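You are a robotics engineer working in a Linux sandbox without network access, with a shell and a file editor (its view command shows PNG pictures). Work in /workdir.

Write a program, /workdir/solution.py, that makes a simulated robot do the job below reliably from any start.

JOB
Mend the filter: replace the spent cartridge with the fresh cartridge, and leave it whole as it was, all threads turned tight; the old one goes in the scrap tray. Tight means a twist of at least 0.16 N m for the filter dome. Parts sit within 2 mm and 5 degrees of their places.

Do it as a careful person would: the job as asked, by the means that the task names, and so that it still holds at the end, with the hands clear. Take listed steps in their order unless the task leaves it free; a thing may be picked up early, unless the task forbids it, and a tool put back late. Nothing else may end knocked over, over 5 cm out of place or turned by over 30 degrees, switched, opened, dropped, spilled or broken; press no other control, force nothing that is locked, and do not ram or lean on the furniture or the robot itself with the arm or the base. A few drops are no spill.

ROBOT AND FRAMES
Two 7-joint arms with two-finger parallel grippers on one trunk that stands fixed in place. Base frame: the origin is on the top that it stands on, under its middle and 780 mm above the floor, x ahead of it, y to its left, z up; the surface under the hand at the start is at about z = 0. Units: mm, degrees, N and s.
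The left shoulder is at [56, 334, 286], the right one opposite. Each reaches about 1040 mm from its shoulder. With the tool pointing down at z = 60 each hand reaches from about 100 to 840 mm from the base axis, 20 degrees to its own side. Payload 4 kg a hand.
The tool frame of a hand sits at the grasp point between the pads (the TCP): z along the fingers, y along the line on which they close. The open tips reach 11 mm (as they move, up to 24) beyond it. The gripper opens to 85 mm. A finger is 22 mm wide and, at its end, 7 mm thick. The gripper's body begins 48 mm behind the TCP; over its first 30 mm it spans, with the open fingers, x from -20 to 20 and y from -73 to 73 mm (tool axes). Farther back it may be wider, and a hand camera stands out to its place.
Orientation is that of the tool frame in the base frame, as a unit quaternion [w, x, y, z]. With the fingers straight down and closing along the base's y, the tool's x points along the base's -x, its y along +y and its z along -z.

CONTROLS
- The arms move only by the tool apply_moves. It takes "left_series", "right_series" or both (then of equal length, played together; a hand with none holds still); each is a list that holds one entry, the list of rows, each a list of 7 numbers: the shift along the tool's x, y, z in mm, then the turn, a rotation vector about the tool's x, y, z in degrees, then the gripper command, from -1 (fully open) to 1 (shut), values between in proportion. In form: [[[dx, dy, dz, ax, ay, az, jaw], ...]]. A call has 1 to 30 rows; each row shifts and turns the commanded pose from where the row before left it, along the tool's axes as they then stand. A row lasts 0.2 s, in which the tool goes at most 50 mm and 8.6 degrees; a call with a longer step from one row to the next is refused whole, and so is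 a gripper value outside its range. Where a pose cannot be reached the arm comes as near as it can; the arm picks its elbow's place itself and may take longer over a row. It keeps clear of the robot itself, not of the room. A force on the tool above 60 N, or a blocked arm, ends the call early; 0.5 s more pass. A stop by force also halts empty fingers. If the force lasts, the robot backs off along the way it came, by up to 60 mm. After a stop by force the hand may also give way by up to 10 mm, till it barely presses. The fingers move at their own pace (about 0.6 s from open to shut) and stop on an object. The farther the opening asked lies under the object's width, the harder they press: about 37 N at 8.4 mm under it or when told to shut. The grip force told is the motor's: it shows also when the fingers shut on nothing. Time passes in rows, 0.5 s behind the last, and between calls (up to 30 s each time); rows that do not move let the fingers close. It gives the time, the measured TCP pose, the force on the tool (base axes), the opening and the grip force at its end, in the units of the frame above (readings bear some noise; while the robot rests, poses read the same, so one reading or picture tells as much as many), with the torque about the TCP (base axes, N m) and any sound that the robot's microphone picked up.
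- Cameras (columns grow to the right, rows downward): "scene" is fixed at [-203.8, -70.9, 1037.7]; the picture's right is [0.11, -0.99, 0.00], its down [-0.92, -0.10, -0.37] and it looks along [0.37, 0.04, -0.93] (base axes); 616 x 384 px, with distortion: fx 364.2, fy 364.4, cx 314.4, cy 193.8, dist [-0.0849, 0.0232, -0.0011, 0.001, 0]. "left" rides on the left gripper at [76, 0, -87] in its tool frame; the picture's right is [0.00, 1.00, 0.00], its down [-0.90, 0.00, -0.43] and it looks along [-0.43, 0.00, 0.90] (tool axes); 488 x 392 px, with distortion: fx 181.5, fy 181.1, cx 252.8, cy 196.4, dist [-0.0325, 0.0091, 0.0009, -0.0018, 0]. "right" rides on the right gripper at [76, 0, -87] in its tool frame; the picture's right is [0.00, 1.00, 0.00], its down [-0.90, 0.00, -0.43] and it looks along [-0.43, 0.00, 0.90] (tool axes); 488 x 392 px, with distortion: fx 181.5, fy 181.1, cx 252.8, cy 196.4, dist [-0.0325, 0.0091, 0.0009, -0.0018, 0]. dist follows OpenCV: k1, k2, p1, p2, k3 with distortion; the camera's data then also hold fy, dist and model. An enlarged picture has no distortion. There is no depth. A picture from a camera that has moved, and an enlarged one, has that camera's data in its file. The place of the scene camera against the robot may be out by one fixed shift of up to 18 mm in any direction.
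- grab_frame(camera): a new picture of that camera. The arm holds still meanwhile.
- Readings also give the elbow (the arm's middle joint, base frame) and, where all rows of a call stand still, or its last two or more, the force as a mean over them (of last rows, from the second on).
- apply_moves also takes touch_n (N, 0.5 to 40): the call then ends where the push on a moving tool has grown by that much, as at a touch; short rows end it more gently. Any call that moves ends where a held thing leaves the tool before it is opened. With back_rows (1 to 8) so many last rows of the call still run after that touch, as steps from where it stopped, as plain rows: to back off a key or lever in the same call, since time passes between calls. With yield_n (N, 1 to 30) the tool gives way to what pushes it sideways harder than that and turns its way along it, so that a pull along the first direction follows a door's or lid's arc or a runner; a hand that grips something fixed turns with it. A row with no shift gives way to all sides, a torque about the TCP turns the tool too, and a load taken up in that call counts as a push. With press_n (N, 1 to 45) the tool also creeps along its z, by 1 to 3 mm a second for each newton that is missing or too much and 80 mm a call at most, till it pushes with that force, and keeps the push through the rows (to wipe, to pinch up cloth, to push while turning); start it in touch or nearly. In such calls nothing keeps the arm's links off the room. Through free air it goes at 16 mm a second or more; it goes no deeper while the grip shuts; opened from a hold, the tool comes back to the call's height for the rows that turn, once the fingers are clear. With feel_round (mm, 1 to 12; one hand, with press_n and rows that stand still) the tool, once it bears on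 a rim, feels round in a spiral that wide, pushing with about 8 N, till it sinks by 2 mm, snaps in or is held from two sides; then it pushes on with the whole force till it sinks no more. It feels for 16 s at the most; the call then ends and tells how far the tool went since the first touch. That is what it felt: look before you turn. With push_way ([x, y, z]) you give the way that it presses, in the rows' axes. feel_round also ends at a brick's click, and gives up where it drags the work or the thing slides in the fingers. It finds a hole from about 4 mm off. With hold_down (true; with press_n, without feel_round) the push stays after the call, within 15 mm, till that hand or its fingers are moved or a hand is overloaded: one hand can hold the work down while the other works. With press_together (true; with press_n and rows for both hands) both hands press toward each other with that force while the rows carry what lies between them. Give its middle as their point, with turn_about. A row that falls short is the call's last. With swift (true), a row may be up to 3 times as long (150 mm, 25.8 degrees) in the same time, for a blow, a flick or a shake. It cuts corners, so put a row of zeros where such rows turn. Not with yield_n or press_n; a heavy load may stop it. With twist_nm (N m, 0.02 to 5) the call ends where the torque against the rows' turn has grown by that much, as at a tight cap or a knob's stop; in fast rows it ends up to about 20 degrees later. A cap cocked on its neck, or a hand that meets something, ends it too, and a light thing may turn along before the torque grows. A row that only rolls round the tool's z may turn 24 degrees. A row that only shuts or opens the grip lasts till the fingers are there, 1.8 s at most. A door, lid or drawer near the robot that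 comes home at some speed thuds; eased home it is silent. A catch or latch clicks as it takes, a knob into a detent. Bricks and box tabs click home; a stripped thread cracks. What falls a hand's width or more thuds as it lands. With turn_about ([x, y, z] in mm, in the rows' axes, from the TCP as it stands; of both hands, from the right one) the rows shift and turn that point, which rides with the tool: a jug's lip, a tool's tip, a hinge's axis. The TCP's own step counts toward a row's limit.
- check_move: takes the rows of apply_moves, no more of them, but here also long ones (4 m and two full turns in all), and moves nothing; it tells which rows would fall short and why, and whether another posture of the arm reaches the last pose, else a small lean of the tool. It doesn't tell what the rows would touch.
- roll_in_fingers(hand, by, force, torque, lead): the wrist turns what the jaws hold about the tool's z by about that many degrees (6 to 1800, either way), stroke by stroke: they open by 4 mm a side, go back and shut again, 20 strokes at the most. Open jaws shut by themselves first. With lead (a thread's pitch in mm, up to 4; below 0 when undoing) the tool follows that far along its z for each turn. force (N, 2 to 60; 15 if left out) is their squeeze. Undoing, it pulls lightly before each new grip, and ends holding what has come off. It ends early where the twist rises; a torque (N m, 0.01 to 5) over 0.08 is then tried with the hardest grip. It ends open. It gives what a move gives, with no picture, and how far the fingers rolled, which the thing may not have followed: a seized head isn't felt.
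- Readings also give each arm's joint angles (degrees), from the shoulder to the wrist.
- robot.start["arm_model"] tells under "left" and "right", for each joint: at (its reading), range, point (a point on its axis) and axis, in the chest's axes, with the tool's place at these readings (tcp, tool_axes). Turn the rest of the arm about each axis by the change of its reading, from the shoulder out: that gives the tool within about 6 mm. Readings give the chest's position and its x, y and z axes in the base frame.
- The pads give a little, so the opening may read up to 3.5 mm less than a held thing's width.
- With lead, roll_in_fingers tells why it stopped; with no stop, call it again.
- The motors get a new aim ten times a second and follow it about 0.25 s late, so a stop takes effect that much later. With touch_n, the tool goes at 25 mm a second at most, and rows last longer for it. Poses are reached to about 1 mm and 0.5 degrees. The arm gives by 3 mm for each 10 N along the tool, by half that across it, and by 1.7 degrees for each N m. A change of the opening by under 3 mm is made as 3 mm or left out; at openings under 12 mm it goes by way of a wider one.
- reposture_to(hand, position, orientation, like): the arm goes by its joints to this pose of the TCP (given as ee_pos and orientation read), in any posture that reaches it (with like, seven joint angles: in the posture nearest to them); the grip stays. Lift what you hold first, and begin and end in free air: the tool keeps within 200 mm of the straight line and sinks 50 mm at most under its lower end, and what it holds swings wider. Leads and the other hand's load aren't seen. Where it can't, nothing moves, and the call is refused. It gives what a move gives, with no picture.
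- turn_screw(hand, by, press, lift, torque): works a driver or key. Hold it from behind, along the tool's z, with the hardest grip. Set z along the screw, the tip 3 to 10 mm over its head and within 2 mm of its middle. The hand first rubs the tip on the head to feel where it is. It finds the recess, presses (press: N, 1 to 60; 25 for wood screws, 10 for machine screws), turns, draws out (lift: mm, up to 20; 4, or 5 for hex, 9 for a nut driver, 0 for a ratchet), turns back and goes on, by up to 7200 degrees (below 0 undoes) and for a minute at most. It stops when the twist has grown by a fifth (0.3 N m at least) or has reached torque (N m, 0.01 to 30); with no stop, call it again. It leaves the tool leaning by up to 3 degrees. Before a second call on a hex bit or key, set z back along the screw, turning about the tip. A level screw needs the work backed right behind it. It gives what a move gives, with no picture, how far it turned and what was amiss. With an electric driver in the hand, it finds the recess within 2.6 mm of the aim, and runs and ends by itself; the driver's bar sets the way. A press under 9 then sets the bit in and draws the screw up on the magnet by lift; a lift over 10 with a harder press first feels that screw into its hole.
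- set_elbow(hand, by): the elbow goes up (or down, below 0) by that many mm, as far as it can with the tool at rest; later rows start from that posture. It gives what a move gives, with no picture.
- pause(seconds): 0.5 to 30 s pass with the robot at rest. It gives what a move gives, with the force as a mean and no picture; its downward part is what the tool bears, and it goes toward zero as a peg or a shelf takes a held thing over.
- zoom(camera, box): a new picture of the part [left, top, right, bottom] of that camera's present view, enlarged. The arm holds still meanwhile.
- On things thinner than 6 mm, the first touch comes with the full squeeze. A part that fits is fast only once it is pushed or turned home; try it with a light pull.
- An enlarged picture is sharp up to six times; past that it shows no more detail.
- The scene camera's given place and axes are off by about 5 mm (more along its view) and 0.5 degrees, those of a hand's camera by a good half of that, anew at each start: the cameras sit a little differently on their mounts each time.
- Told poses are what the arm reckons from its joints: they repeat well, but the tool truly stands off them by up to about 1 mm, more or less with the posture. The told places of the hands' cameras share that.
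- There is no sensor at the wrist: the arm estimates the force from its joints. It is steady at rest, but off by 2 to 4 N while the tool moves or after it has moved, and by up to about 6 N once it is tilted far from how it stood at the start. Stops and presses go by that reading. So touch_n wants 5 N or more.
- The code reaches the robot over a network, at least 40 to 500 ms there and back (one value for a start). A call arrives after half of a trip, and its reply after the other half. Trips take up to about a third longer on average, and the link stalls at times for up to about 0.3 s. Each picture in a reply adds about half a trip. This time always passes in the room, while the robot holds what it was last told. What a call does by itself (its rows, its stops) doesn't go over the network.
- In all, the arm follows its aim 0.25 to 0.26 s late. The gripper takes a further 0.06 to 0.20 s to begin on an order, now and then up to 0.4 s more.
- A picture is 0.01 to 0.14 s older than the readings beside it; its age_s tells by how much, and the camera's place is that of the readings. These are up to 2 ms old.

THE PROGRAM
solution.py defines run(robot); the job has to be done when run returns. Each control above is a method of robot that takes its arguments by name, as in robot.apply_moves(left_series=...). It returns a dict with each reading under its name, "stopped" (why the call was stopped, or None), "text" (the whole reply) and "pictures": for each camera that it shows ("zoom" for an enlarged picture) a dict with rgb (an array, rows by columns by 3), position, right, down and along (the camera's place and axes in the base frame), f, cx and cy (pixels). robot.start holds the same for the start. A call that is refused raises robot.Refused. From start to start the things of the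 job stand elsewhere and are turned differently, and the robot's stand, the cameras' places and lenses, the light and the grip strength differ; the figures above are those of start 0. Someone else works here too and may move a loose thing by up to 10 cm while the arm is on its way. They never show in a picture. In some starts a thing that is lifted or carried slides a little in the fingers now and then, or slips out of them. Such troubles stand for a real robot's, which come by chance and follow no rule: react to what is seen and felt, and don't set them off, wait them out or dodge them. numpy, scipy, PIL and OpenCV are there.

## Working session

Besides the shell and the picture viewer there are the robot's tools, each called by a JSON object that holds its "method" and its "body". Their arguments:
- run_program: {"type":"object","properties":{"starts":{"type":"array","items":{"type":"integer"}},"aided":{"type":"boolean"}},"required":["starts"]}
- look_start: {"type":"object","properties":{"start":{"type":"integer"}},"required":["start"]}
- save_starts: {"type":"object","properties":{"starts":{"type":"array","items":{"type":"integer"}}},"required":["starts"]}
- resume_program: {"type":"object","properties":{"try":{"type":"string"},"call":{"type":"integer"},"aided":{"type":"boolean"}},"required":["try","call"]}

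Start 0 reads:
time_s: 0.0
left_ee_pos: [455.4, 296.8, 320.5]
left_orientation: [0.002, 0.001, 1.0, 0.002]
left_contact_force: [0.0, 0.0, 0.0]
left_wrist_torque: [0.0, 0.0, 0.0]
left_finger_gap: 85.3
left_grip_force: 0.1
left_joint angles: [-44.8, 39.1, -91.1, 88.6, 39.4, 91.8, 135.0]
left_elbow: [237.0, 522.0, 616.1]
right_ee_pos: [447.3, -105.5, 307.8]
right_orientation: [0.0, 0.0, 1.0, 0.0]
right_contact_force: [0.0, 0.0, 0.0]
right_wrist_torque: [0.0, 0.0, 0.0]
right_finger_gap: 85.3
right_grip_force: 0.1
right_joint angles: [8.3, 22.7, -32.5, 81.6, 12.2, 79.2, 139.0]
right_elbow: [218.9, -312.9, 675.1]
chest position: [0.1, 0.0, 285.7]
chest axes: [[1.0, -0.0002, 0.0], [0.0002, 1.0, 0.0], [0.0, 0.0, 1.0]]
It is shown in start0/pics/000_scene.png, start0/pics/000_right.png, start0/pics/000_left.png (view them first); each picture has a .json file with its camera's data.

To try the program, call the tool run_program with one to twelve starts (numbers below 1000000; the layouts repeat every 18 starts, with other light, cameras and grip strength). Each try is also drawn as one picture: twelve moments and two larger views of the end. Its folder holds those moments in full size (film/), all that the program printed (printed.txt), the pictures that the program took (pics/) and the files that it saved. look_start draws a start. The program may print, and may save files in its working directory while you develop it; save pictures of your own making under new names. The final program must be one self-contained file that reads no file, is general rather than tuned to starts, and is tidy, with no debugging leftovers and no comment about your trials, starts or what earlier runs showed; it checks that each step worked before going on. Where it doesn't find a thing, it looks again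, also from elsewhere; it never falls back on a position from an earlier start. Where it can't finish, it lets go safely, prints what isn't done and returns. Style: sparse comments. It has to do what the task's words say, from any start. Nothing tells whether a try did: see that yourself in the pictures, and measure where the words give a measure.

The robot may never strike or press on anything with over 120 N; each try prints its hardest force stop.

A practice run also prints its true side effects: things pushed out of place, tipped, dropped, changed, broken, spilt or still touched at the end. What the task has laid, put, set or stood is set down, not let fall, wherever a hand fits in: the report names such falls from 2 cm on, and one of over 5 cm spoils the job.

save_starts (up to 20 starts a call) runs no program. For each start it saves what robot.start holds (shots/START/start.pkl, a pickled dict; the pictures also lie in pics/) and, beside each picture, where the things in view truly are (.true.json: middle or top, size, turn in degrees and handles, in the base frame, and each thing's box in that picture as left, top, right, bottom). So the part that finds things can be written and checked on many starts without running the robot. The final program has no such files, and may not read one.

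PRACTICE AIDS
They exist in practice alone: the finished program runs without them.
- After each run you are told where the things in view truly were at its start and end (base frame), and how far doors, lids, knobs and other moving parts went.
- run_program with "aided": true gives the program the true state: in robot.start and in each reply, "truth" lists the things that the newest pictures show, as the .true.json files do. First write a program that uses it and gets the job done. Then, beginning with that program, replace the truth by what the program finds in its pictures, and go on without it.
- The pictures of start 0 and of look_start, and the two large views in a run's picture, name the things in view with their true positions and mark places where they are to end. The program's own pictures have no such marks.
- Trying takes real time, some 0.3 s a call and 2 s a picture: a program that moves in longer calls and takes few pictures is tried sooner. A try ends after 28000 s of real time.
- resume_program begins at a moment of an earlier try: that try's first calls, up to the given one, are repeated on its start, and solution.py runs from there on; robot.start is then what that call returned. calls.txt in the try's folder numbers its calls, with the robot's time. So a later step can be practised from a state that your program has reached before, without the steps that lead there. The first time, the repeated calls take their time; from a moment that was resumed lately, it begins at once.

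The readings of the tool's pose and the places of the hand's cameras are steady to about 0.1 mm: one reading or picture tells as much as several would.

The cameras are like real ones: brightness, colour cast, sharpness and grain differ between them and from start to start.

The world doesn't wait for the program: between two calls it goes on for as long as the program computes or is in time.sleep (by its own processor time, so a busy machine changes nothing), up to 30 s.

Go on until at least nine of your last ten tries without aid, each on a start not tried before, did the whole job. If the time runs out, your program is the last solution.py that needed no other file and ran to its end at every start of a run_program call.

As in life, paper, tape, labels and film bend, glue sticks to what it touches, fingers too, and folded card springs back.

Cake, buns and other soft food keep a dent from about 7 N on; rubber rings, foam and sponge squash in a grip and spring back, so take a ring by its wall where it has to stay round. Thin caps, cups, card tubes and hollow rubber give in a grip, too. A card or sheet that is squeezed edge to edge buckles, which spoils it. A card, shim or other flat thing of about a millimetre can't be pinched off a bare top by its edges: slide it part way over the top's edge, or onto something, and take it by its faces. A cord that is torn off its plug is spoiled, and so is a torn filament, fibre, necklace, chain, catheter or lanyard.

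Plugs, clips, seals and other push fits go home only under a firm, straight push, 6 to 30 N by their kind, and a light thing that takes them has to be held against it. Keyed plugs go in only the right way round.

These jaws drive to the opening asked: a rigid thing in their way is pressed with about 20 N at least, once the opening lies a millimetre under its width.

```bash
cd /workdir; ls -laR . | head -50; cat start0/pics/*.json; nproc; free -g; python3 -c "import numpy, scipy, cv2; print(numpy.__version__, scipy.__version__, cv2.__version__)"; pip list 2>/dev/null
```

```text
.:
total 16
drwxr-xr-x  4 agent agent 4096 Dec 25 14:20 .
drwxr-xr-x 22 root  root  4096 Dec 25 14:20 ..
drwxr-xr-x  2 agent agent 4096 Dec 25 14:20 pics
drwxr-xr-x  3 agent agent 4096 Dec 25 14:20 start0

./pics:
total 8
drwxr-xr-x 2 agent agent 4096 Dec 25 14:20 .
drwxr-xr-x 4 agent agent 4096 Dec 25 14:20 ..

./start0:
total 12
drwxr-xr-x 3 agent agent 4096 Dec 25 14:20 .
drwxr-xr-x 4 agent agent 4096 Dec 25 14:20 ..
drwxr-xr-x 2 agent agent 4096 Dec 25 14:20 pics

./start0/pics:
total 884
drwxr-xr-x 2 agent agent   4096 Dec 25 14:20 .
drwxr-xr-x 3 agent agent   4096 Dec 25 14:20 ..
-rw-r--r-- 1 agent agent    271 Jan  1  1970 000_left.json
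-rw-r--r-- 1 agent agent 277842 Jan  1  1970 000_left.png
-rw-r--r-- 1 agent agent    272 Jan  1  1970 000_right.json
-rw-r--r-- 1 agent agent 272170 Jan  1  1970 000_right.png
-rw-r--r-- 1 agent agent    273 Jan  1  1970 000_scene.json
-rw-r--r-- 1 agent agent 329476 Jan  1  1970 000_scene.png
{"position": [378.4, 297.0, 407.7], "right": [0.0008, 1.0, 0.0036], "down": [0.9009, -0.0023, 0.4341], "along": [0.4341, 0.0029, -0.9009], "f": 181.5, "cx": 252.8, "cy": 196.4, "fy": 181.1, "dist": [-0.0325, 0.0091, 0.0009, -0.0018, 0], "model": "radial", "age_s": 0.031}{"position": [370.2, -104.3, 394.6], "right": [-0.0009, 1.0, 0.0006], "down": [0.9023, 0.0006, 0.4311], "along": [0.4311, 0.0009, -0.9023], "f": 181.5, "cx": 252.8, "cy": 196.4, "fy": 181.1, "dist": [-0.0325, 0.0091, 0.0009, -0.0018, 0], "model": "radial", "age_s": 0.027}{"position": [-203.8, -70.9, 1037.7], "right": [0.1067, -0.9943, 0.0], "down": [-0.9218, -0.0989, -0.3748], "along": [0.3726, 0.04, -0.9271], "f": 364.2, "cx": 314.4, "cy": 193.8, "fy": 364.4, "dist": [-0.0849, 0.0232, -0.0011, 0.001, 0], "model": "radial", "age_s": 0.116}2
               total        used        free      shared  buff/cache   available
Mem:               3           0           3           0           0           3
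Swap:              0           0           0
2.3.5 1.16.1 4.12.0
```

View /workdir/start0/pics/000_scene.png

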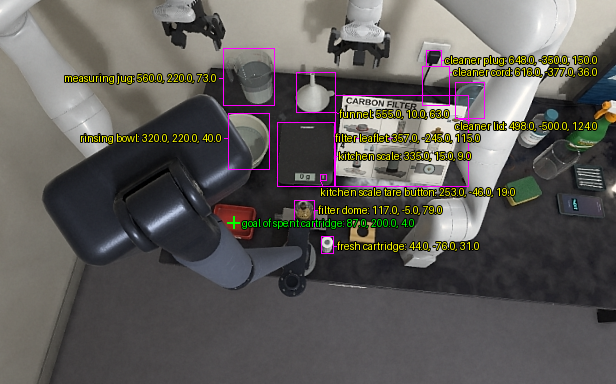

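View /workdir/start0/pics/000_right.png

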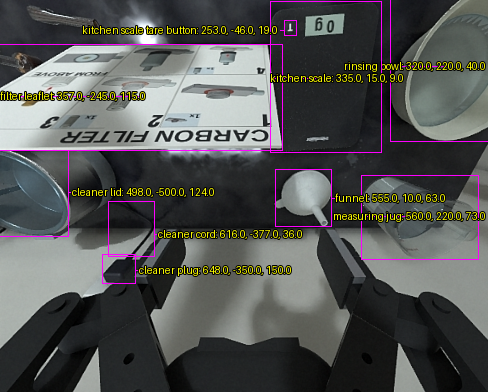

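View /workdir/start0/pics/000_left.png

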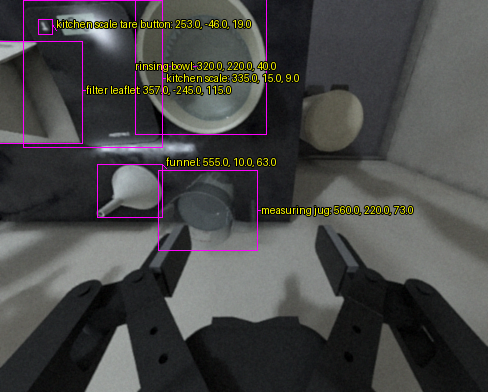

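{"method": "save_starts", "body": {"starts": [0,1,2,3,4,5,6,7,8,9,10,11,12,13,14,15,16,17]}}

```text
shots/0: start.pkl, pics/000_scene.true.json, pics/000_right.true.json, pics/000_left.true.json
shots/1: start.pkl, pics/000_scene.true.json, pics/000_right.true.json, pics/000_left.true.json
shots/2: start.pkl, pics/000_scene.true.json, pics/000_right.true.json, pics/000_left.true.json
shots/3: start.pkl, pics/000_scene.true.json, pics/000_right.true.json, pics/000_left.true.json
shots/4: start.pkl, pics/000_scene.true.json, pics/000_right.true.json, pics/000_left.true.json
shots/5: start.pkl, pics/000_scene.true.json, pics/000_right.true.json, pics/000_left.true.json
shots/6: start.pkl, pics/000_scene.true.json, pics/000_right.true.json, pics/000_left.true.json
shots/7: start.pkl, pics/000_scene.true.json, pics/000_right.true.json, pics/000_left.true.json
shots/8: start.pkl, pics/000_scene.true.json, pics/000_right.true.json, pics/000_left.true.json
shots/9: start.pkl, pics/000_scene.true.json, pics/000_right.true.json, pics/000_left.true.json
shots/10: start.pkl, pics/000_scene.true.json, pics/000_right.true.json, pics/000_left.true.json
shots/11: start.pkl, pics/000_scene.true.json, pics/000_right.true.json, pics/000_left.true.json
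shots/12: start.pkl, pics/000_scene.true.json, pics/000_right.true.json, pics/000_left.true.json
shots/13: start.pkl, pics/000_scene.true.json, pics/000_right.true.json, pics/000_left.true.json
shots/14: start.pkl, pics/000_scene.true.json, pics/000_right.true.json, pics/000_left.true.json
shots/15: start.pkl, pics/000_scene.true.json, pics/000_right.true.json, pics/000_left.true.json
shots/16: start.pkl, pics/000_scene.true.json, pics/000_right.true.json, pics/000_left.true.json
shots/17: start.pkl, pics/000_scene.true.json, pics/000_right.true.json, pics/000_left.true.json
```

{"method": "look_start", "body": {"start": 1}}

```text
time_s: 0.0
left_ee_pos: [476.0, 261.1, 262.3]
left_orientation: [-0.001, -0.002, 1.0, -0.001]
left_contact_force: [0.0, 0.0, 0.0]
left_wrist_torque: [0.0, 0.0, 0.0]
left_finger_gap: 85.2
left_grip_force: 0.0
left_joint angles: [-10.4, 20.3, -27.1, 92.7, 9.6, 69.5, 161.2]
left_elbow: [200.1, 361.9, 682.1]
right_ee_pos: [429.1, -166.3, 321.5]
right_orientation: [0.0, 0.001, 1.0, 0.0]
right_contact_force: [0.0, 0.0, 0.0]
right_wrist_torque: [0.0, 0.0, 0.0]
right_finger_gap: 85.2
right_grip_force: 0.0
right_joint angles: [-8.5, 18.2, -44.2, 87.6, 12.8, 79.4, 143.4]
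right_elbow: [184.0, -355.9, 687.1]
chest position: [-0.1, 0.1, 285.7]
chest axes: [[1.0, 0.0, 0.0], [0.0, 1.0, 0.0], [0.0, 0.0, 1.0]]
pictures: runs/002_start1/pics/000_scene.png, runs/002_start1/pics/000_right.png, runs/002_start1/pics/000_left.png
```

```bash
cd /workdir; ls -R shots/0; cat shots/0/pics/000_scene.true.json; echo; python3 -c "
import pickle
s=pickle.load(open('shots/0/start.pkl','rb'))
for k,v in s.items():
    if k=='pictures':
        for c,p in v.items(): print(c,{a:(b.shape if a=='rgb' else b) for a,b in p.items()})
    else: print(k,':',v)
"
```

```text
shots/0:
pics
start.pkl

shots/0/pics:
000_left.json
000_left.png
000_left.true.json
000_right.json
000_right.png
000_right.true.json
000_scene.json
000_scene.png
000_scene.true.json
{"time_s": 0.0, "things": [{"name": "fresh cartridge", "centre": [44.0, -76.0, 31.0], "size": [32.0, 32.0, 62.0], "yaw": -62.0, "tilt": 0, "foot_top_z": [0.0, 62.0], "box": [321, 236, 333, 253]}, {"name": "filter dome", "centre": [117.0, -5.0, 79.0], "size": [55.0, 55.0, 118.0], "yaw": -90.0, "tilt": 0, "foot_top_z": [20.0, 138.0], "box": [294, 200, 314, 226]}, {"name": "filter scrap", "top": [87.0, 200.0, 4.0], "size": [114.0, 84.0], "yaw": -90.0}, {"name": "measuring jug", "centre": [560.0, 220.0, 73.0], "size": [173.0, 120.0, 145.0], "yaw": 78.0, "tilt": 0, "foot_top_z": [0.0, 145.0], "handles": [[577.0, 299.0, 80.0]], "box": [223, 48, 274, 105]}, {"name": "filter leaflet", "centre": [357.0, -245.0, 115.0], "size": [330.0, 173.0, 231.0], "yaw": -90.0, "tilt": 0, "foot_top_z": [0.0, 231.0], "box": [335, 95, 468, 186]}, {"name": "funnel", "centre": [555.0, 10.0, 63.0], "size": [135.0, 115.0, 125.0], "yaw": -65.0, "tilt": 0, "foot_top_z": [0.0, 125.0], "box": [296, 72, 335, 112]}, {"name": "rinsing bowl", "centre": [320.0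, 220.0, 40.0], "size": [194.0, 194.0, 81.0], "yaw": -90.0, "tilt": 0, "foot_top_z": [0.0, 81.0], "box": [228, 113, 269, 169]}, {"name": "kitchen scale", "centre": [335.0, 15.0, 9.0], "size": [170.0, 220.0, 18.0], "yaw": -86.0, "tilt": 0, "foot_top_z": [0.0, 18.0], "box": [277, 122, 334, 186]}, {"name": "cleaner plug", "centre": [648.0, -350.0, 150.0], "size": [36.0, 40.0, 43.0], "yaw": -90.0, "tilt": 90, "foot_top_z": [130.0, 170.0], "box": [426, 50, 441, 66]}, {"name": "kitchen scale tare button", "centre": [253.0, -46.0, 19.0], "handles": [[253.0, -46.0, 21.0]], "moves": "slides", "axis": [0.0, 0.0, -1.0], "now": -0.0, "shut_open": [0.0, 2.0], "box": [320, 174, 326, 180]}, {"name": "cleaner cord", "centre": [616.0, -377.0, 36.0], "corners": [[637.0, -351.0, 106.0], [636.0, -349.0, 59.0], [563.0, -440.0, 19.0], [563.0, -440.0, 19.0]], "top_z": 118.0, "box": [422, 66, 449, 105]}, {"name": "cleaner lid", "centre": [498.0, -500.0, 124.0], "handles": [[445.0, -500.0, 141.0]], "moves": "turns", "axis": [0.0, 1.0, 0.0], "pivot": [586.0, -500.0, 124.0], "now": -0.0, "shut_open": [0.0, 95.0], "box": [455, 82, 484, 118]}]}
stopped : None
text : time_s: 0.0
left_ee_pos: [455.4, 296.8, 320.5]
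left_orientation: [0.002, 0.001, 1.0, 0.002]
left_contact_force: [0.0, 0.0, 0.0]
left_wrist_torque: [0.0, 0.0, 0.0]
left_finger_gap: 85.3
left_grip_force: 0.1
left_joint angles: [-44.8, 39.1, -91.1, 88.6, 39.4, 91.8, 135.0]
left_elbow: [237.0, 522.0, 616.1]
right_ee_pos: [447.3, -105.5, 307.8]
right_orientation: [0.0, 0.0, 1.0, 0.0]
right_contact_force: [0.0, 0.0, 0.0]
right_wrist_torque: [0.0, 0.0, 0.0]
right_finger_gap: 85.3
right_grip_force: 0.1
right_joint angles: [8.3, 22.7, -32.5, 81.6, 12.2, 79.2, 139.0]
right_elbow: [218.9, -312.9, 675.1]
chest position: [0.1, 0.0, 285.7]
chest axes: [[1.0, -0.0002, 0.0], [0.0002, 1.0, 0.0], [0.0, 0.0, 1.0]]
time_s : 0.0
left_ee_pos : [455.4, 296.8, 320.5]
left_orientation : [0.002, 0.001, 1.0, 0.002]
left_contact_force : [0.0, 0.0, 0.0]
left_wrist_torque : [0.0, 0.0, 0.0]
left_finger_gap : 85.3
left_grip_force : 0.1
left_joint angles : [-44.8, 39.1, -91.1, 88.6, 39.4, 91.8, 135.0]
left_elbow : [237.0, 522.0, 616.1]
right_ee_pos : [447.3, -105.5, 307.8]
right_orientation : [0.0, 0.0, 1.0, 0.0]
right_contact_force : [0.0, 0.0, 0.0]
right_wrist_torque : [0.0, 0.0, 0.0]
right_finger_gap : 85.3
right_grip_force : 0.1
right_joint angles : [8.3, 22.7, -32.5, 81.6, 12.2, 79.2, 139.0]
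right_elbow : [218.9, -312.9, 675.1]
chest position : [0.1, 0.0, 285.7]
chest axes : [[1.0, -0.0002, 0.0], [0.0002, 1.0, 0.0], [0.0, 0.0, 1.0]]
scene {'position': array([-203.8,  -70.9, 1037.7]), 'right': array([ 0.1067, -0.9943,  0.    ]), 'down': array([-0.9218, -0.0989, -0.3748]), 'along': array([ 0.3726,  0.04  , -0.9271]), 'f': 364.2, 'cx': 314.4, 'cy': 193.8, 'fy': 364.4, 'dist': array([-0.0849,  0.0232, -0.0011,  0.001 ,  0.    ]), 'model': 'radial', 'age_s': 0.116, 'rgb': (384, 616, 3)}
right {'position': array([ 370.2, -104.3,  394.6]), 'right': array([-9.e-04,  1.e+00,  6.e-04]), 'down': array([9.023e-01, 6.000e-04, 4.311e-01]), 'along': array([ 4.311e-01,  9.000e-04, -9.023e-01]), 'f': 181.5, 'cx': 252.8, 'cy': 196.4, 'fy': 181.1, 'dist': array([-0.0325,  0.0091,  0.0009, -0.0018,  0.    ]), 'model': 'radial', 'age_s': 0.027, 'rgb': (392, 488, 3)}
left {'position': array([378.4, 297. , 407.7]), 'right': array([8.0e-04, 1.0e+00, 3.6e-03]), 'down': array([ 0.9009, -0.0023,  0.4341]), 'along': array([ 0.4341,  0.0029, -0.9009]), 'f': 181.5, 'cx': 252.8, 'cy': 196.4, 'fy': 181.1, 'dist': array([-0.0325,  0.0091,  0.0009, -0.0018,  0.    ]), 'model': 'radial', 'age_s': 0.031, 'rgb': (392, 488, 3)}
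arm_model : {'left': {'at': [-44.83, 39.13, -91.08, 88.56, 39.39, 91.82, 134.99], 'range': [[-175.0, 175.0], [-126.0, 126.0], [-175.0, 175.0], [2.0, 145.0], [-175.0, 175.0], [-117.0, 117.0], [-175.0, 175.0]], 'point': [[60.0, 330.0, -128.3], [56.2, 333.8, 0.0], [145.9, 431.9, 163.2], [236.4, 522.1, 330.5], [379.9, 371.1, 341.0], [454.5, 296.0, 344.3], [454.9, 296.5, 176.9]], 'axis': [[0.0, 0.0, -1.0], [-0.705, 0.7093, 0.0], [0.4476, 0.4449, 0.7757], [0.5633, 0.5334, -0.6309], [0.7055, -0.708, 0.0313], [0.7083, 0.7059, 0.0043], [0.0028, 0.0033, -1.0]], 'slides': [False, False, False, False, False, False, False], 'tcp': [455.3, 296.9, 34.8], 'tool_axes': [[-1.0, 0.0014, -0.0028], [0.0014, 1.0, 0.0033], [0.0028, 0.0033, -1.0]]}, 'right': {'at': [8.29, 22.74, -32.5, 81.64, 12.19, 79.16, 138.96], 'range': [[-175.0, 175.0], [-126.0, 126.0], [-175.0, 175.0], [2.0, 145.0], [-175.0, 175.0], [-117.0, 117.0], [-175.0, 175.0]], 'point': [[60.0, -330.0, -128.3], [60.8, -335.3, 0.0], [142.2, -329.9, 194.1], [218.8, -313.3, 389.4], [369.2, -174.0, 351.4], [447.5, -105.5, 331.4], [447.3, -105.4, 164.0]], 'axis': [[0.0, 0.0, 1.0], [-0.1442, 0.9895, 0.0], [-0.3826, -0.0558, -0.9222], [-0.612, 0.7631, 0.2077], [-0.7404, -0.6451, 0.1886], [-0.6568, 0.754, 0.0004], [0.0006, 0.0, 1.0]], 'slides': [False, False, False, False, False, False, False], 'tcp': [447.2, -105.4, 21.9], 'tool_axes': [[-1.0, -0.0003, 0.0006], [-0.0003, 1.0, 0.0], [-0.0006, 0.0, -1.0]]}}
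```

View /workdir/runs/002_start1/pics/000_scene.png

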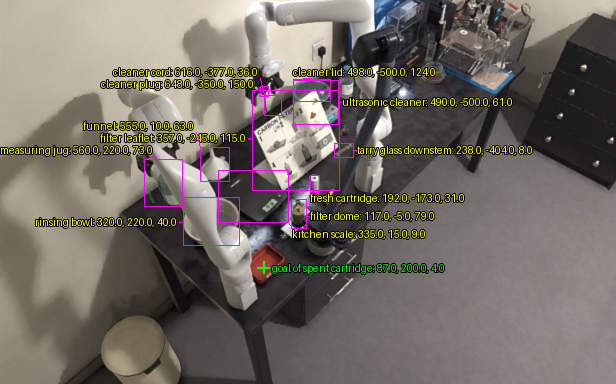

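```bash
cd /workdir; cat > survey.py <<'E'
import pickle, json, numpy as np, cv2
ims=[]
for s in range(18):
    st=pickle.load(open(f'shots/{s}/start.pkl','rb'))
    T={}
    for c in ['scene','left','right']:
        for t in json.load(open(f'shots/{s}/pics/000_{c}.true.json'))['things']: T[t['name']]=t
    p=st['pictures']['scene']
    print(s,'cam',p['position'],p['along'],p['f'],p['rgb'].shape, st['pictures']['left']['f'],st['pictures']['left']['rgb'].shape, 'chest',st['chest position'], st['left_ee_pos'], st['right_ee_pos'])
    for n,t in T.items():
        if 'filter' in n or 'cartr' in n: print('    ',n,t.get('centre',t.get('top')),t.get('size'),t.get('yaw'))
    print('     others',[(n,t.get('centre',t.get('top'))) for n,t in T.items() if not('filter' in n or 'cartr' in n)])
    ims.append(cv2.resize(p['rgb'][:,:,::-1],(616,384)))
for k in range(3):
    cv2.imwrite(f'pics/all{k}.png',np.vstack([np.hstack(ims[k*6+i*2:k*6+i*2+2]) for i in range(3)]))
E
python3 survey.py
```

```text
0 cam [-203.8  -70.9 1037.7] [ 0.3726  0.04   -0.9271] 364.2 (384, 616, 3) 181.5 (392, 488, 3) chest [0.1, 0.0, 285.7] [455.4, 296.8, 320.5] [447.3, -105.5, 307.8]
     fresh cartridge [44.0, -76.0, 31.0] [32.0, 32.0, 62.0] -62.0
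     filter dome [117.0, -5.0, 79.0] [55.0, 55.0, 118.0] -90.0
     filter scrap [87.0, 200.0, 4.0] [114.0, 84.0] -90.0
     filter leaflet [357.0, -245.0, 115.0] [330.0, 173.0, 231.0] -90.0
     others [('measuring jug', [560.0, 220.0, 73.0]), ('funnel', [555.0, 10.0, 63.0]), ('rinsing bowl', [320.0, 220.0, 40.0]), ('kitchen scale', [335.0, 15.0, 9.0]), ('cleaner plug', [648.0, -350.0, 150.0]), ('kitchen scale tare button', [253.0, -46.0, 19.0]), ('cleaner cord', [616.0, -377.0, 36.0]), ('cleaner lid', [498.0, -500.0, 124.0])]
1 cam [-605.7  726.9 1400.6] [ 0.4302 -0.4844 -0.7618] 481.3 (384, 616, 3) 181.5 (392, 488, 3) chest [-0.1, 0.1, 285.7] [476.0, 261.1, 262.3] [429.1, -166.3, 321.5]
     fresh cartridge [192.0, -173.0, 31.0] [32.0, 32.0, 62.0] 30.0
     filter dome [117.0, -5.0, 79.0] [55.0, 55.0, 118.0] -90.0
     filter scrap [87.0, 200.0, 4.0] [114.0, 84.0] -90.0
     filter leaflet [357.0, -245.0, 115.0] [330.0, 173.0, 231.0] -90.0
     others [('measuring jug', [560.0, 220.0, 73.0]), ('rinsing bowl', [320.0, 220.0, 40.0]), ('cleaner plug', [648.0, -350.0, 150.0]), ('funnel', [555.0, 10.0, 63.0]), ('kitchen scale tare button', [253.0, -46.0, 19.0]), ('kitchen scale', [335.0, 15.0, 9.0]), ('cleaner lid', [498.0, -500.0, 124.0]), ('cleaner cord', [616.0, -377.0, 36.0]), ('tarry glass downstem', [238.0, -404.0, 8.0]), ('ultrasonic cleaner', [490.0, -500.0, 61.0])]
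2 cam [-355.7  834.2  854. ] [ 0.2993 -0.7308 -0.6135] 481.3 (384, 616, 3) 181.5 (392, 488, 3) chest [0.1, 0.1, 285.8] [447.7, 105.6, 321.6] [488.2, -238.9, 248.8]
     fresh cartridge [0.0, -254.0, 31.0] [32.0, 32.0, 62.0] -170.0
     filter dome [117.0, -5.0, 79.0] [55.0, 55.0, 118.0] -90.0
     filter scrap [87.0, 200.0, 4.0] [114.0, 84.0] -90.0
     filter leaflet [357.0, -245.0, 115.0] [330.0, 173.0, 231.0] -90.0
     others [('cleaner plug', [648.0, -350.0, 150.0]), ('cleaner cord', [616.0, -377.0, 36.0]), ('cleaner lid', [498.0, -500.0, 124.0]), ('measuring jug', [560.0, 220.0, 73.0]), ('funnel', [555.0, 10.0, 63.0]), ('ultrasonic cleaner', [490.0, -500.0, 61.0]), ('rinsing bowl', [320.0, 220.0, 40.0]), ('kitchen scale', [335.0, 15.0, 9.0]), ('cleaner power button', [402.0, -525.0, 59.0]), ('kitchen scale tare button', [253.0, -46.0, 19.0]), ('tarry glass downstem', [238.0, -404.0, 8.0]), ('wide tarry glass bowl', [300.0, -490.0, 27.0])]
3 cam [-161.1 -252.4  968. ] [ 0.3248  0.3229 -0.889 ] 381.7 (384, 616, 3) 181.5 (392, 488, 3) chest [-0.1, -0.2, 285.8] [398.9, 229.1, 310.1] [437.6, -141.8, 311.3]
     fresh cartridge [30.0, -85.0, 31.0] [32.0, 32.0, 62.0] 151.0
     filter dome [117.0, -5.0, 79.0] [55.0, 55.0, 118.0] -90.0
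     filter scrap [87.0, 200.0, 4.0] [114.0, 84.0] -90.0
     filter leaflet [357.0, -245.0, 115.0] [330.0, 173.0, 231.0] -90.0
     others [('rinsing bowl', [320.0, 220.0, 40.0]), ('measuring jug', [560.0, 220.0, 73.0]), ('cleaner plug', [648.0, -350.0, 150.0]), ('funnel', [555.0, 10.0, 63.0]), ('kitchen scale', [335.0, 15.0, 9.0]), ('kitchen scale tare button', [253.0, -46.0, 19.0]), ('cleaner cord', [616.0, -377.0, 36.0]), ('cleaner lid', [498.0, -500.0, 124.0]), ('scrap tray', [87.0, 200.0, 14.0])]
4 cam [-149.9 -116.2  973. ] [ 0.3742  0.0205 -0.9271] 404.9 (384, 616, 3) 181.5 (392, 488, 3) chest [0.1, -0.1, 285.6] [414.0, 199.9, 290.5] [488.2, -238.8, 257.1]
     fresh cartridge [167.0, -206.0, 31.0] [32.0, 32.0, 62.0] 134.0
     filter dome [117.0, -5.0, 79.0] [55.0, 55.0, 118.0] -90.0
     filter scrap [87.0, 200.0, 4.0] [114.0, 84.0] -90.0
     filter leaflet [357.0, -245.0, 115.0] [330.0, 173.0, 231.0] -90.0
     others [('cleaner plug', [648.0, -350.0, 150.0]), ('measuring jug', [560.0, 220.0, 73.0]), ('rinsing bowl', [320.0, 220.0, 40.0]), ('cleaner cord', [616.0, -377.0, 36.0]), ('cleaner lid', [498.0, -500.0, 124.0]), ('ultrasonic cleaner', [490.0, -500.0, 61.0]), ('funnel', [555.0, 10.0, 63.0]), ('kitchen scale', [335.0, 15.0, 9.0]), ('cleaner power button', [402.0, -525.0, 59.0]), ('kitchen scale tare button', [253.0, -46.0, 19.0]), ('tarry glass downstem', [238.0, -404.0, 8.0]), ('wide tarry glass bowl', [300.0, -490.0, 27.0])]
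5 cam [-189.1  312.1  868.6] [ 0.4055 -0.353  -0.8432] 343.1 (384, 616, 3) 181.5 (392, 488, 3) chest [-0.1, 0.1, 285.7] [430.3, 162.8, 346.6] [490.9, -233.1, 275.1]
     fresh cartridge [176.0, -174.0, 31.0] [32.0, 32.0, 62.0] -57.0
     filter dome [117.0, -5.0, 79.0] [55.0, 55.0, 118.0] -90.0
     filter scrap [87.0, 200.0, 4.0] [114.0, 84.0] -90.0
     filter leaflet [357.0, -245.0, 115.0] [330.0, 173.0, 231.0] -90.0
     others [('cleaner plug', [648.0, -350.0, 150.0]), ('cleaner lid', [498.0, -500.0, 124.0]), ('cleaner cord', [616.0, -377.0, 36.0]), ('measuring jug', [560.0, 220.0, 73.0]), ('rinsing bowl', [320.0, 220.0, 40.0]), ('funnel', [555.0, 10.0, 63.0]), ('ultrasonic cleaner', [490.0, -500.0, 61.0]), ('cleaner power button', [402.0, -525.0, 59.0]), ('kitchen scale', [335.0, 15.0, 9.0]), ('kitchen scale tare button', [253.0, -46.0, 19.0]), ('tarry glass downstem', [238.0, -404.0, 8.0]), ('wide tarry glass bowl', [300.0, -490.0, 27.0])]
6 cam [-227.   229.7 1100.6] [ 0.3773 -0.0531 -0.9246] 454.7 (384, 616, 3) 181.5 (392, 488, 3) chest [-0.1, -0.1, 285.6] [486.5, 573.9, 249.9] [376.4, 12.2, 329.5]
     fresh cartridge [181.0, 148.0, 31.0] [32.0, 32.0, 62.0] -157.0
     filter dome [117.0, -5.0, 79.0] [55.0, 55.0, 118.0] -90.0
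     filter scrap [87.0, 200.0, 4.0] [114.0, 84.0] -90.0
     filter leaflet [357.0, -245.0, 115.0] [330.0, 173.0, 231.0] -90.0
     filter base [117.0, 6.0, 19.0] [152.0, 56.0, 38.0] -90.0
     others [('kitchen scale', [335.0, 15.0, 9.0]), ('kitchen scale tare button', [253.0, -46.0, 19.0]), ('funnel', [555.0, 10.0, 63.0]), ('rinsing bowl', [320.0, 220.0, 40.0]), ('measuring jug', [560.0, 220.0, 73.0])]
7 cam [-176.1 -160.1  945.4] [ 0.4138  0.2051 -0.8869] 435.5 (384, 616, 3) 181.5 (392, 488, 3) chest [0.2, 0.2, 285.8] [417.7, 194.3, 278.7] [430.7, -160.1, 335.9]
     fresh cartridge [168.0, -108.0, 31.0] [32.0, 32.0, 62.0] 67.0
     filter dome [117.0, -5.0, 79.0] [55.0, 55.0, 118.0] -90.0
     filter scrap [87.0, 200.0, 4.0] [114.0, 84.0] -90.0
     filter leaflet [357.0, -245.0, 115.0] [330.0, 173.0, 231.0] -90.0
     filter base [117.0, 6.0, 19.0] [152.0, 56.0, 38.0] -90.0
     others [('measuring jug', [560.0, 220.0, 73.0]), ('rinsing bowl', [320.0, 220.0, 40.0]), ('funnel', [555.0, 10.0, 63.0]), ('kitchen scale', [335.0, 15.0, 9.0]), ('cleaner plug', [648.0, -350.0, 150.0]), ('kitchen scale tare button', [253.0, -46.0, 19.0]), ('cleaner lid', [498.0, -500.0, 124.0]), ('cleaner cord', [616.0, -377.0, 36.0]), ('scrap tray', [87.0, 200.0, 14.0])]
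8 cam [-468.2  761.5 1408.2] [ 0.377  -0.4998 -0.7798] 481.3 (384, 616, 3) 181.5 (392, 488, 3) chest [-0.1, 0.0, 285.8] [437.0, 142.2, 252.9] [481.3, -252.4, 274.0]
     fresh cartridge [120.0, -260.0, 31.0] [32.0, 32.0, 62.0] 79.0
     filter dome [117.0, -5.0, 79.0] [55.0, 55.0, 118.0] -90.0
     filter scrap [87.0, 200.0, 4.0] [114.0, 84.0] -90.0
     filter leaflet [357.0, -245.0, 115.0] [330.0, 173.0, 231.0] -90.0
     others [('cleaner plug', [648.0, -350.0, 150.0]), ('measuring jug', [560.0, 220.0, 73.0]), ('rinsing bowl', [320.0, 220.0, 40.0]), ('funnel', [555.0, 10.0, 63.0]), ('cleaner lid', [498.0, -500.0, 124.0]), ('kitchen scale', [335.0, 15.0, 9.0]), ('cleaner cord', [616.0, -377.0, 36.0]), ('ultrasonic cleaner', [490.0, -500.0, 61.0]), ('kitchen scale tare button', [253.0, -46.0, 19.0]), ('cleaner power button', [402.0, -525.0, 59.0]), ('wide tarry glass bowl', [300.0, -490.0, 27.0]), ('tarry glass downstem', [238.0, -404.0, 8.0])]
9 cam [-142.  -182.4 1004.8] [ 0.2696  0.0986 -0.9579] 338.1 (384, 616, 3) 181.5 (392, 488, 3) chest [0.0, 0.1, 285.8] [366.5, 85.5, 337.9] [467.1, -278.0, 345.1]
     fresh cartridge [28.0, -241.0, 31.0] [32.0, 32.0, 62.0] -103.0
     filter dome [117.0, -5.0, 79.0] [55.0, 55.0, 118.0] -90.0
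     filter scrap [87.0, 200.0, 4.0] [114.0, 84.0] -90.0
     filter leaflet [357.0, -245.0, 115.0] [330.0, 173.0, 231.0] -90.0
     filter base [117.0, 6.0, 19.0] [152.0, 56.0, 38.0] -90.0
     others [('cleaner plug', [648.0, -350.0, 150.0]), ('cleaner lid', [498.0, -500.0, 124.0]), ('kitchen scale', [335.0, 15.0, 9.0]), ('rinsing bowl', [320.0, 220.0, 40.0]), ('measuring jug', [560.0, 220.0, 73.0]), ('cleaner cord', [616.0, -377.0, 36.0]), ('funnel', [555.0, 10.0, 63.0]), ('kitchen scale tare button', [253.0, -46.0, 19.0]), ('ultrasonic cleaner', [490.0, -500.0, 61.0]), ('cleaner power button', [402.0, -525.0, 59.0]), ('wide tarry glass bowl', [300.0, -490.0, 27.0])]
10 cam [-134.1 -231.  1004.6] [ 0.2642  0.2361 -0.9351] 310.9 (384, 616, 3) 181.5 (392, 488, 3) chest [0.0, -0.0, 285.9] [422.4, 181.9, 347.9] [414.6, -198.5, 334.5]
     fresh cartridge [5.0, -205.0, 31.0] [32.0, 32.0, 62.0] 99.0
     filter dome [117.0, -5.0, 79.0] [55.0, 55.0, 118.0] -90.0
     filter scrap [87.0, 200.0, 4.0] [114.0, 84.0] -90.0
     filter leaflet [357.0, -245.0, 115.0] [330.0, 173.0, 231.0] -90.0
     others [('measuring jug', [560.0, 220.0, 73.0]), ('cleaner plug', [648.0, -350.0, 150.0]), ('rinsing bowl', [320.0, 220.0, 40.0]), ('cleaner lid', [498.0, -500.0, 124.0]), ('funnel', [555.0, 10.0, 63.0]), ('kitchen scale', [335.0, 15.0, 9.0]), ('kitchen scale tare button', [253.0, -46.0, 19.0]), ('cleaner cord', [616.0, -377.0, 36.0]), ('tarry glass downstem', [238.0, -404.0, 8.0]), ('ultrasonic cleaner', [490.0, -500.0, 61.0]), ('wide tarry glass bowl', [300.0, -490.0, 27.0])]
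11 cam [-124.9 -132.6  968.2] [ 0.261   0.0614 -0.9634] 314.0 (384, 616, 3) 181.5 (392, 488, 3) chest [-0.0, -0.2, 285.8] [440.6, 133.1, 265.8] [414.5, -198.5, 335.0]
     fresh cartridge [23.0, -240.0, 31.0] [32.0, 32.0, 62.0] -98.0
     filter dome [117.0, -5.0, 79.0] [55.0, 55.0, 118.0] -90.0
     filter scrap [87.0, 200.0, 4.0] [114.0, 84.0] -90.0
     filter leaflet [357.0, -245.0, 115.0] [330.0, 173.0, 231.0] -90.0
     filter base [117.0, 6.0, 19.0] [152.0, 56.0, 38.0] -90.0
     others [('measuring jug', [560.0, 220.0, 73.0]), ('rinsing bowl', [320.0, 220.0, 40.0]), ('funnel', [555.0, 10.0, 63.0]), ('kitchen scale', [335.0, 15.0, 9.0]), ('cleaner plug', [648.0, -350.0, 150.0]), ('kitchen scale tare button', [253.0, -46.0, 19.0]), ('cleaner lid', [498.0, -500.0, 124.0]), ('cleaner cord', [616.0, -377.0, 36.0]), ('tarry glass downstem', [238.0, -404.0, 8.0]), ('ultrasonic cleaner', [490.0, -500.0, 61.0]), ('wide tarry glass bowl', [300.0, -490.0, 27.0])]
12 cam [-282.  -620.9 1190.1] [ 0.3325  0.5162 -0.7893] 481.3 (384, 616, 3) 181.5 (392, 488, 3) chest [0.1, 0.2, 285.7] [520.6, 251.8, 265.9] [443.2, -122.3, 270.5]
     fresh cartridge [177.0, -117.0, 31.0] [32.0, 32.0, 62.0] 130.0
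     filter dome [117.0, -5.0, 79.0] [55.0, 55.0, 118.0] -90.0
     filter scrap [87.0, 200.0, 4.0] [114.0, 84.0] -90.0
     filter leaflet [357.0, -245.0, 115.0] [330.0, 173.0, 231.0] -90.0
     filter base [117.0, 6.0, 19.0] [152.0, 56.0, 38.0] -90.0
     cartridge stand [97.0, -175.0, 9.0] [70.0, 60.0, 18.0] -90.0
     others [('measuring jug', [560.0, 220.0, 73.0]), ('funnel', [555.0, 10.0, 63.0]), ('rinsing bowl', [320.0, 220.0, 40.0]), ('kitchen scale', [335.0, 15.0, 9.0]), ('cleaner plug', [648.0, -350.0, 150.0]), ('kitchen scale tare button', [253.0, -46.0, 19.0]), ('cleaner cord', [616.0, -377.0, 36.0]), ('cleaner lid', [498.0, -500.0, 124.0]), ('tarry glass downstem', [238.0, -404.0, 8.0]), ('ultrasonic cleaner', [490.0, -500.0, 61.0])]
13 cam [-121.3  -85.8  972.2] [ 0.3342  0.0385 -0.9417] 409.2 (384, 616, 3) 181.5 (392, 488, 3) chest [0.0, -0.0, 285.7] [430.5, 161.5, 267.6] [426.2, -172.4, 351.1]
     fresh cartridge [172.0, -173.0, 31.0] [32.0, 32.0, 62.0] -135.0
     filter dome [117.0, -5.0, 79.0] [55.0, 55.0, 118.0] -90.0
     filter scrap [87.0, 200.0, 4.0] [114.0, 84.0] -90.0
     filter leaflet [357.0, -245.0, 115.0] [330.0, 173.0, 231.0] -90.0
     filter base [117.0, 6.0, 19.0] [152.0, 56.0, 38.0] -90.0
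     others [('measuring jug', [560.0, 220.0, 73.0]), ('rinsing bowl', [320.0, 220.0, 40.0]), ('funnel', [555.0, 10.0, 63.0]), ('kitchen scale', [335.0, 15.0, 9.0]), ('cleaner plug', [648.0, -350.0, 150.0]), ('kitchen scale tare button', [253.0, -46.0, 19.0]), ('cleaner lid', [498.0, -500.0, 124.0]), ('cleaner cord', [616.0, -377.0, 36.0]), ('scrap tray', [87.0, 200.0, 14.0])]
14 cam [-230.9  618.1  628.1] [ 0.4945 -0.6595 -0.5662] 415.7 (384, 616, 3) 181.5 (392, 488, 3) chest [-0.1, 0.1, 285.9] [483.7, 247.5, 331.9] [437.3, -142.6, 355.4]
     fresh cartridge [197.0, -129.0, 31.0] [32.0, 32.0, 62.0] -110.0
     filter dome [117.0, -5.0, 79.0] [55.0, 55.0, 118.0] -90.0
     filter scrap [87.0, 200.0, 4.0] [114.0, 84.0] -90.0
     filter leaflet [357.0, -245.0, 115.0] [330.0, 173.0, 231.0] -90.0
     others [('measuring jug', [560.0, 220.0, 73.0]), ('rinsing bowl', [320.0, 220.0, 40.0]), ('cleaner plug', [648.0, -350.0, 150.0]), ('funnel', [555.0, 10.0, 63.0]), ('kitchen scale', [335.0, 15.0, 9.0]), ('kitchen scale tare button', [253.0, -46.0, 19.0]), ('cleaner lid', [498.0, -500.0, 124.0]), ('cleaner cord', [616.0, -377.0, 36.0])]
15 cam [-140.7 -121.3 1013. ] [ 0.244   0.046  -0.9687] 310.0 (384, 616, 3) 181.5 (392, 488, 3) chest [-0.2, 0.0, 285.6] [361.7, 104.3, 356.9] [480.8, -253.5, 317.9]
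     fresh cartridge [-4.0, -247.0, 31.0] [32.0, 32.0, 62.0] 170.0
     filter dome [117.0, -5.0, 79.0] [55.0, 55.0, 118.0] -90.0
     filter scrap [87.0, 200.0, 4.0] [114.0, 84.0] -90.0
     filter leaflet [357.0, -245.0, 115.0] [330.0, 173.0, 231.0] -90.0
     others [('cleaner plug', [648.0, -350.0, 150.0]), ('cleaner lid', [498.0, -500.0, 124.0]), ('cleaner cord', [616.0, -377.0, 36.0]), ('rinsing bowl', [320.0, 220.0, 40.0]), ('kitchen scale', [335.0, 15.0, 9.0]), ('measuring jug', [560.0, 220.0, 73.0]), ('ultrasonic cleaner', [490.0, -500.0, 61.0]), ('cleaner power button', [402.0, -525.0, 59.0]), ('funnel', [555.0, 10.0, 63.0]), ('kitchen scale tare button', [253.0, -46.0, 19.0]), ('wide tarry glass bowl', [300.0, -490.0, 27.0]), ('tarry glass downstem', [238.0, -404.0, 8.0])]
16 cam [-456.5  831.4  805.2] [ 0.5343 -0.6302 -0.5634] 481.3 (384, 616, 3) 181.5 (392, 488, 3) chest [-0.1, 0.0, 285.9] [469.7, 274.0, 261.0] [449.9, -95.3, 277.2]
     fresh cartridge [167.0, -115.0, 31.0] [32.0, 32.0, 62.0] -43.0
     filter dome [117.0, -5.0, 79.0] [55.0, 55.0, 118.0] -90.0
     filter scrap [87.0, 200.0, 4.0] [114.0, 84.0] -90.0
     filter leaflet [357.0, -245.0, 115.0] [330.0, 173.0, 231.0] -90.0
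     filter base [117.0, 6.0, 19.0] [152.0, 56.0, 38.0] -90.0
     others [('measuring jug', [560.0, 220.0, 73.0]), ('rinsing bowl', [320.0, 220.0, 40.0]), ('funnel', [555.0, 10.0, 63.0]), ('kitchen scale', [335.0, 15.0, 9.0]), ('kitchen scale tare button', [253.0, -46.0, 19.0]), ('cleaner plug', [648.0, -350.0, 150.0]), ('cleaner cord', [616.0, -377.0, 36.0]), ('cleaner lid', [498.0, -500.0, 124.0])]
17 cam [-150.5 -136.7 1039.3] [ 0.3976  0.1214 -0.9095] 398.3 (384, 616, 3) 181.5 (392, 488, 3) chest [-0.0, 0.1, 285.8] [435.7, 324.9, 337.2] [372.4, -53.9, 331.3]
     fresh cartridge [187.0, -33.0, 31.0] [32.0, 32.0, 62.0] -179.0
     filter dome [117.0, -5.0, 79.0] [55.0, 55.0, 118.0] -90.0
     filter scrap [87.0, 200.0, 4.0] [114.0, 84.0] -90.0
     filter leaflet [357.0, -245.0, 115.0] [330.0, 173.0, 231.0] -90.0
     filter base [117.0, 6.0, 19.0] [152.0, 56.0, 38.0] -90.0
     cartridge stand [97.0, -175.0, 9.0] [70.0, 60.0, 18.0] -90.0
     others [('measuring jug', [560.0, 220.0, 73.0]), ('kitchen scale', [335.0, 15.0, 9.0]), ('kitchen scale tare button', [253.0, -46.0, 19.0]), ('rinsing bowl', [320.0, 220.0, 40.0]), ('funnel', [555.0, 10.0, 63.0]), ('cleaner plug', [648.0, -350.0, 150.0])]
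```

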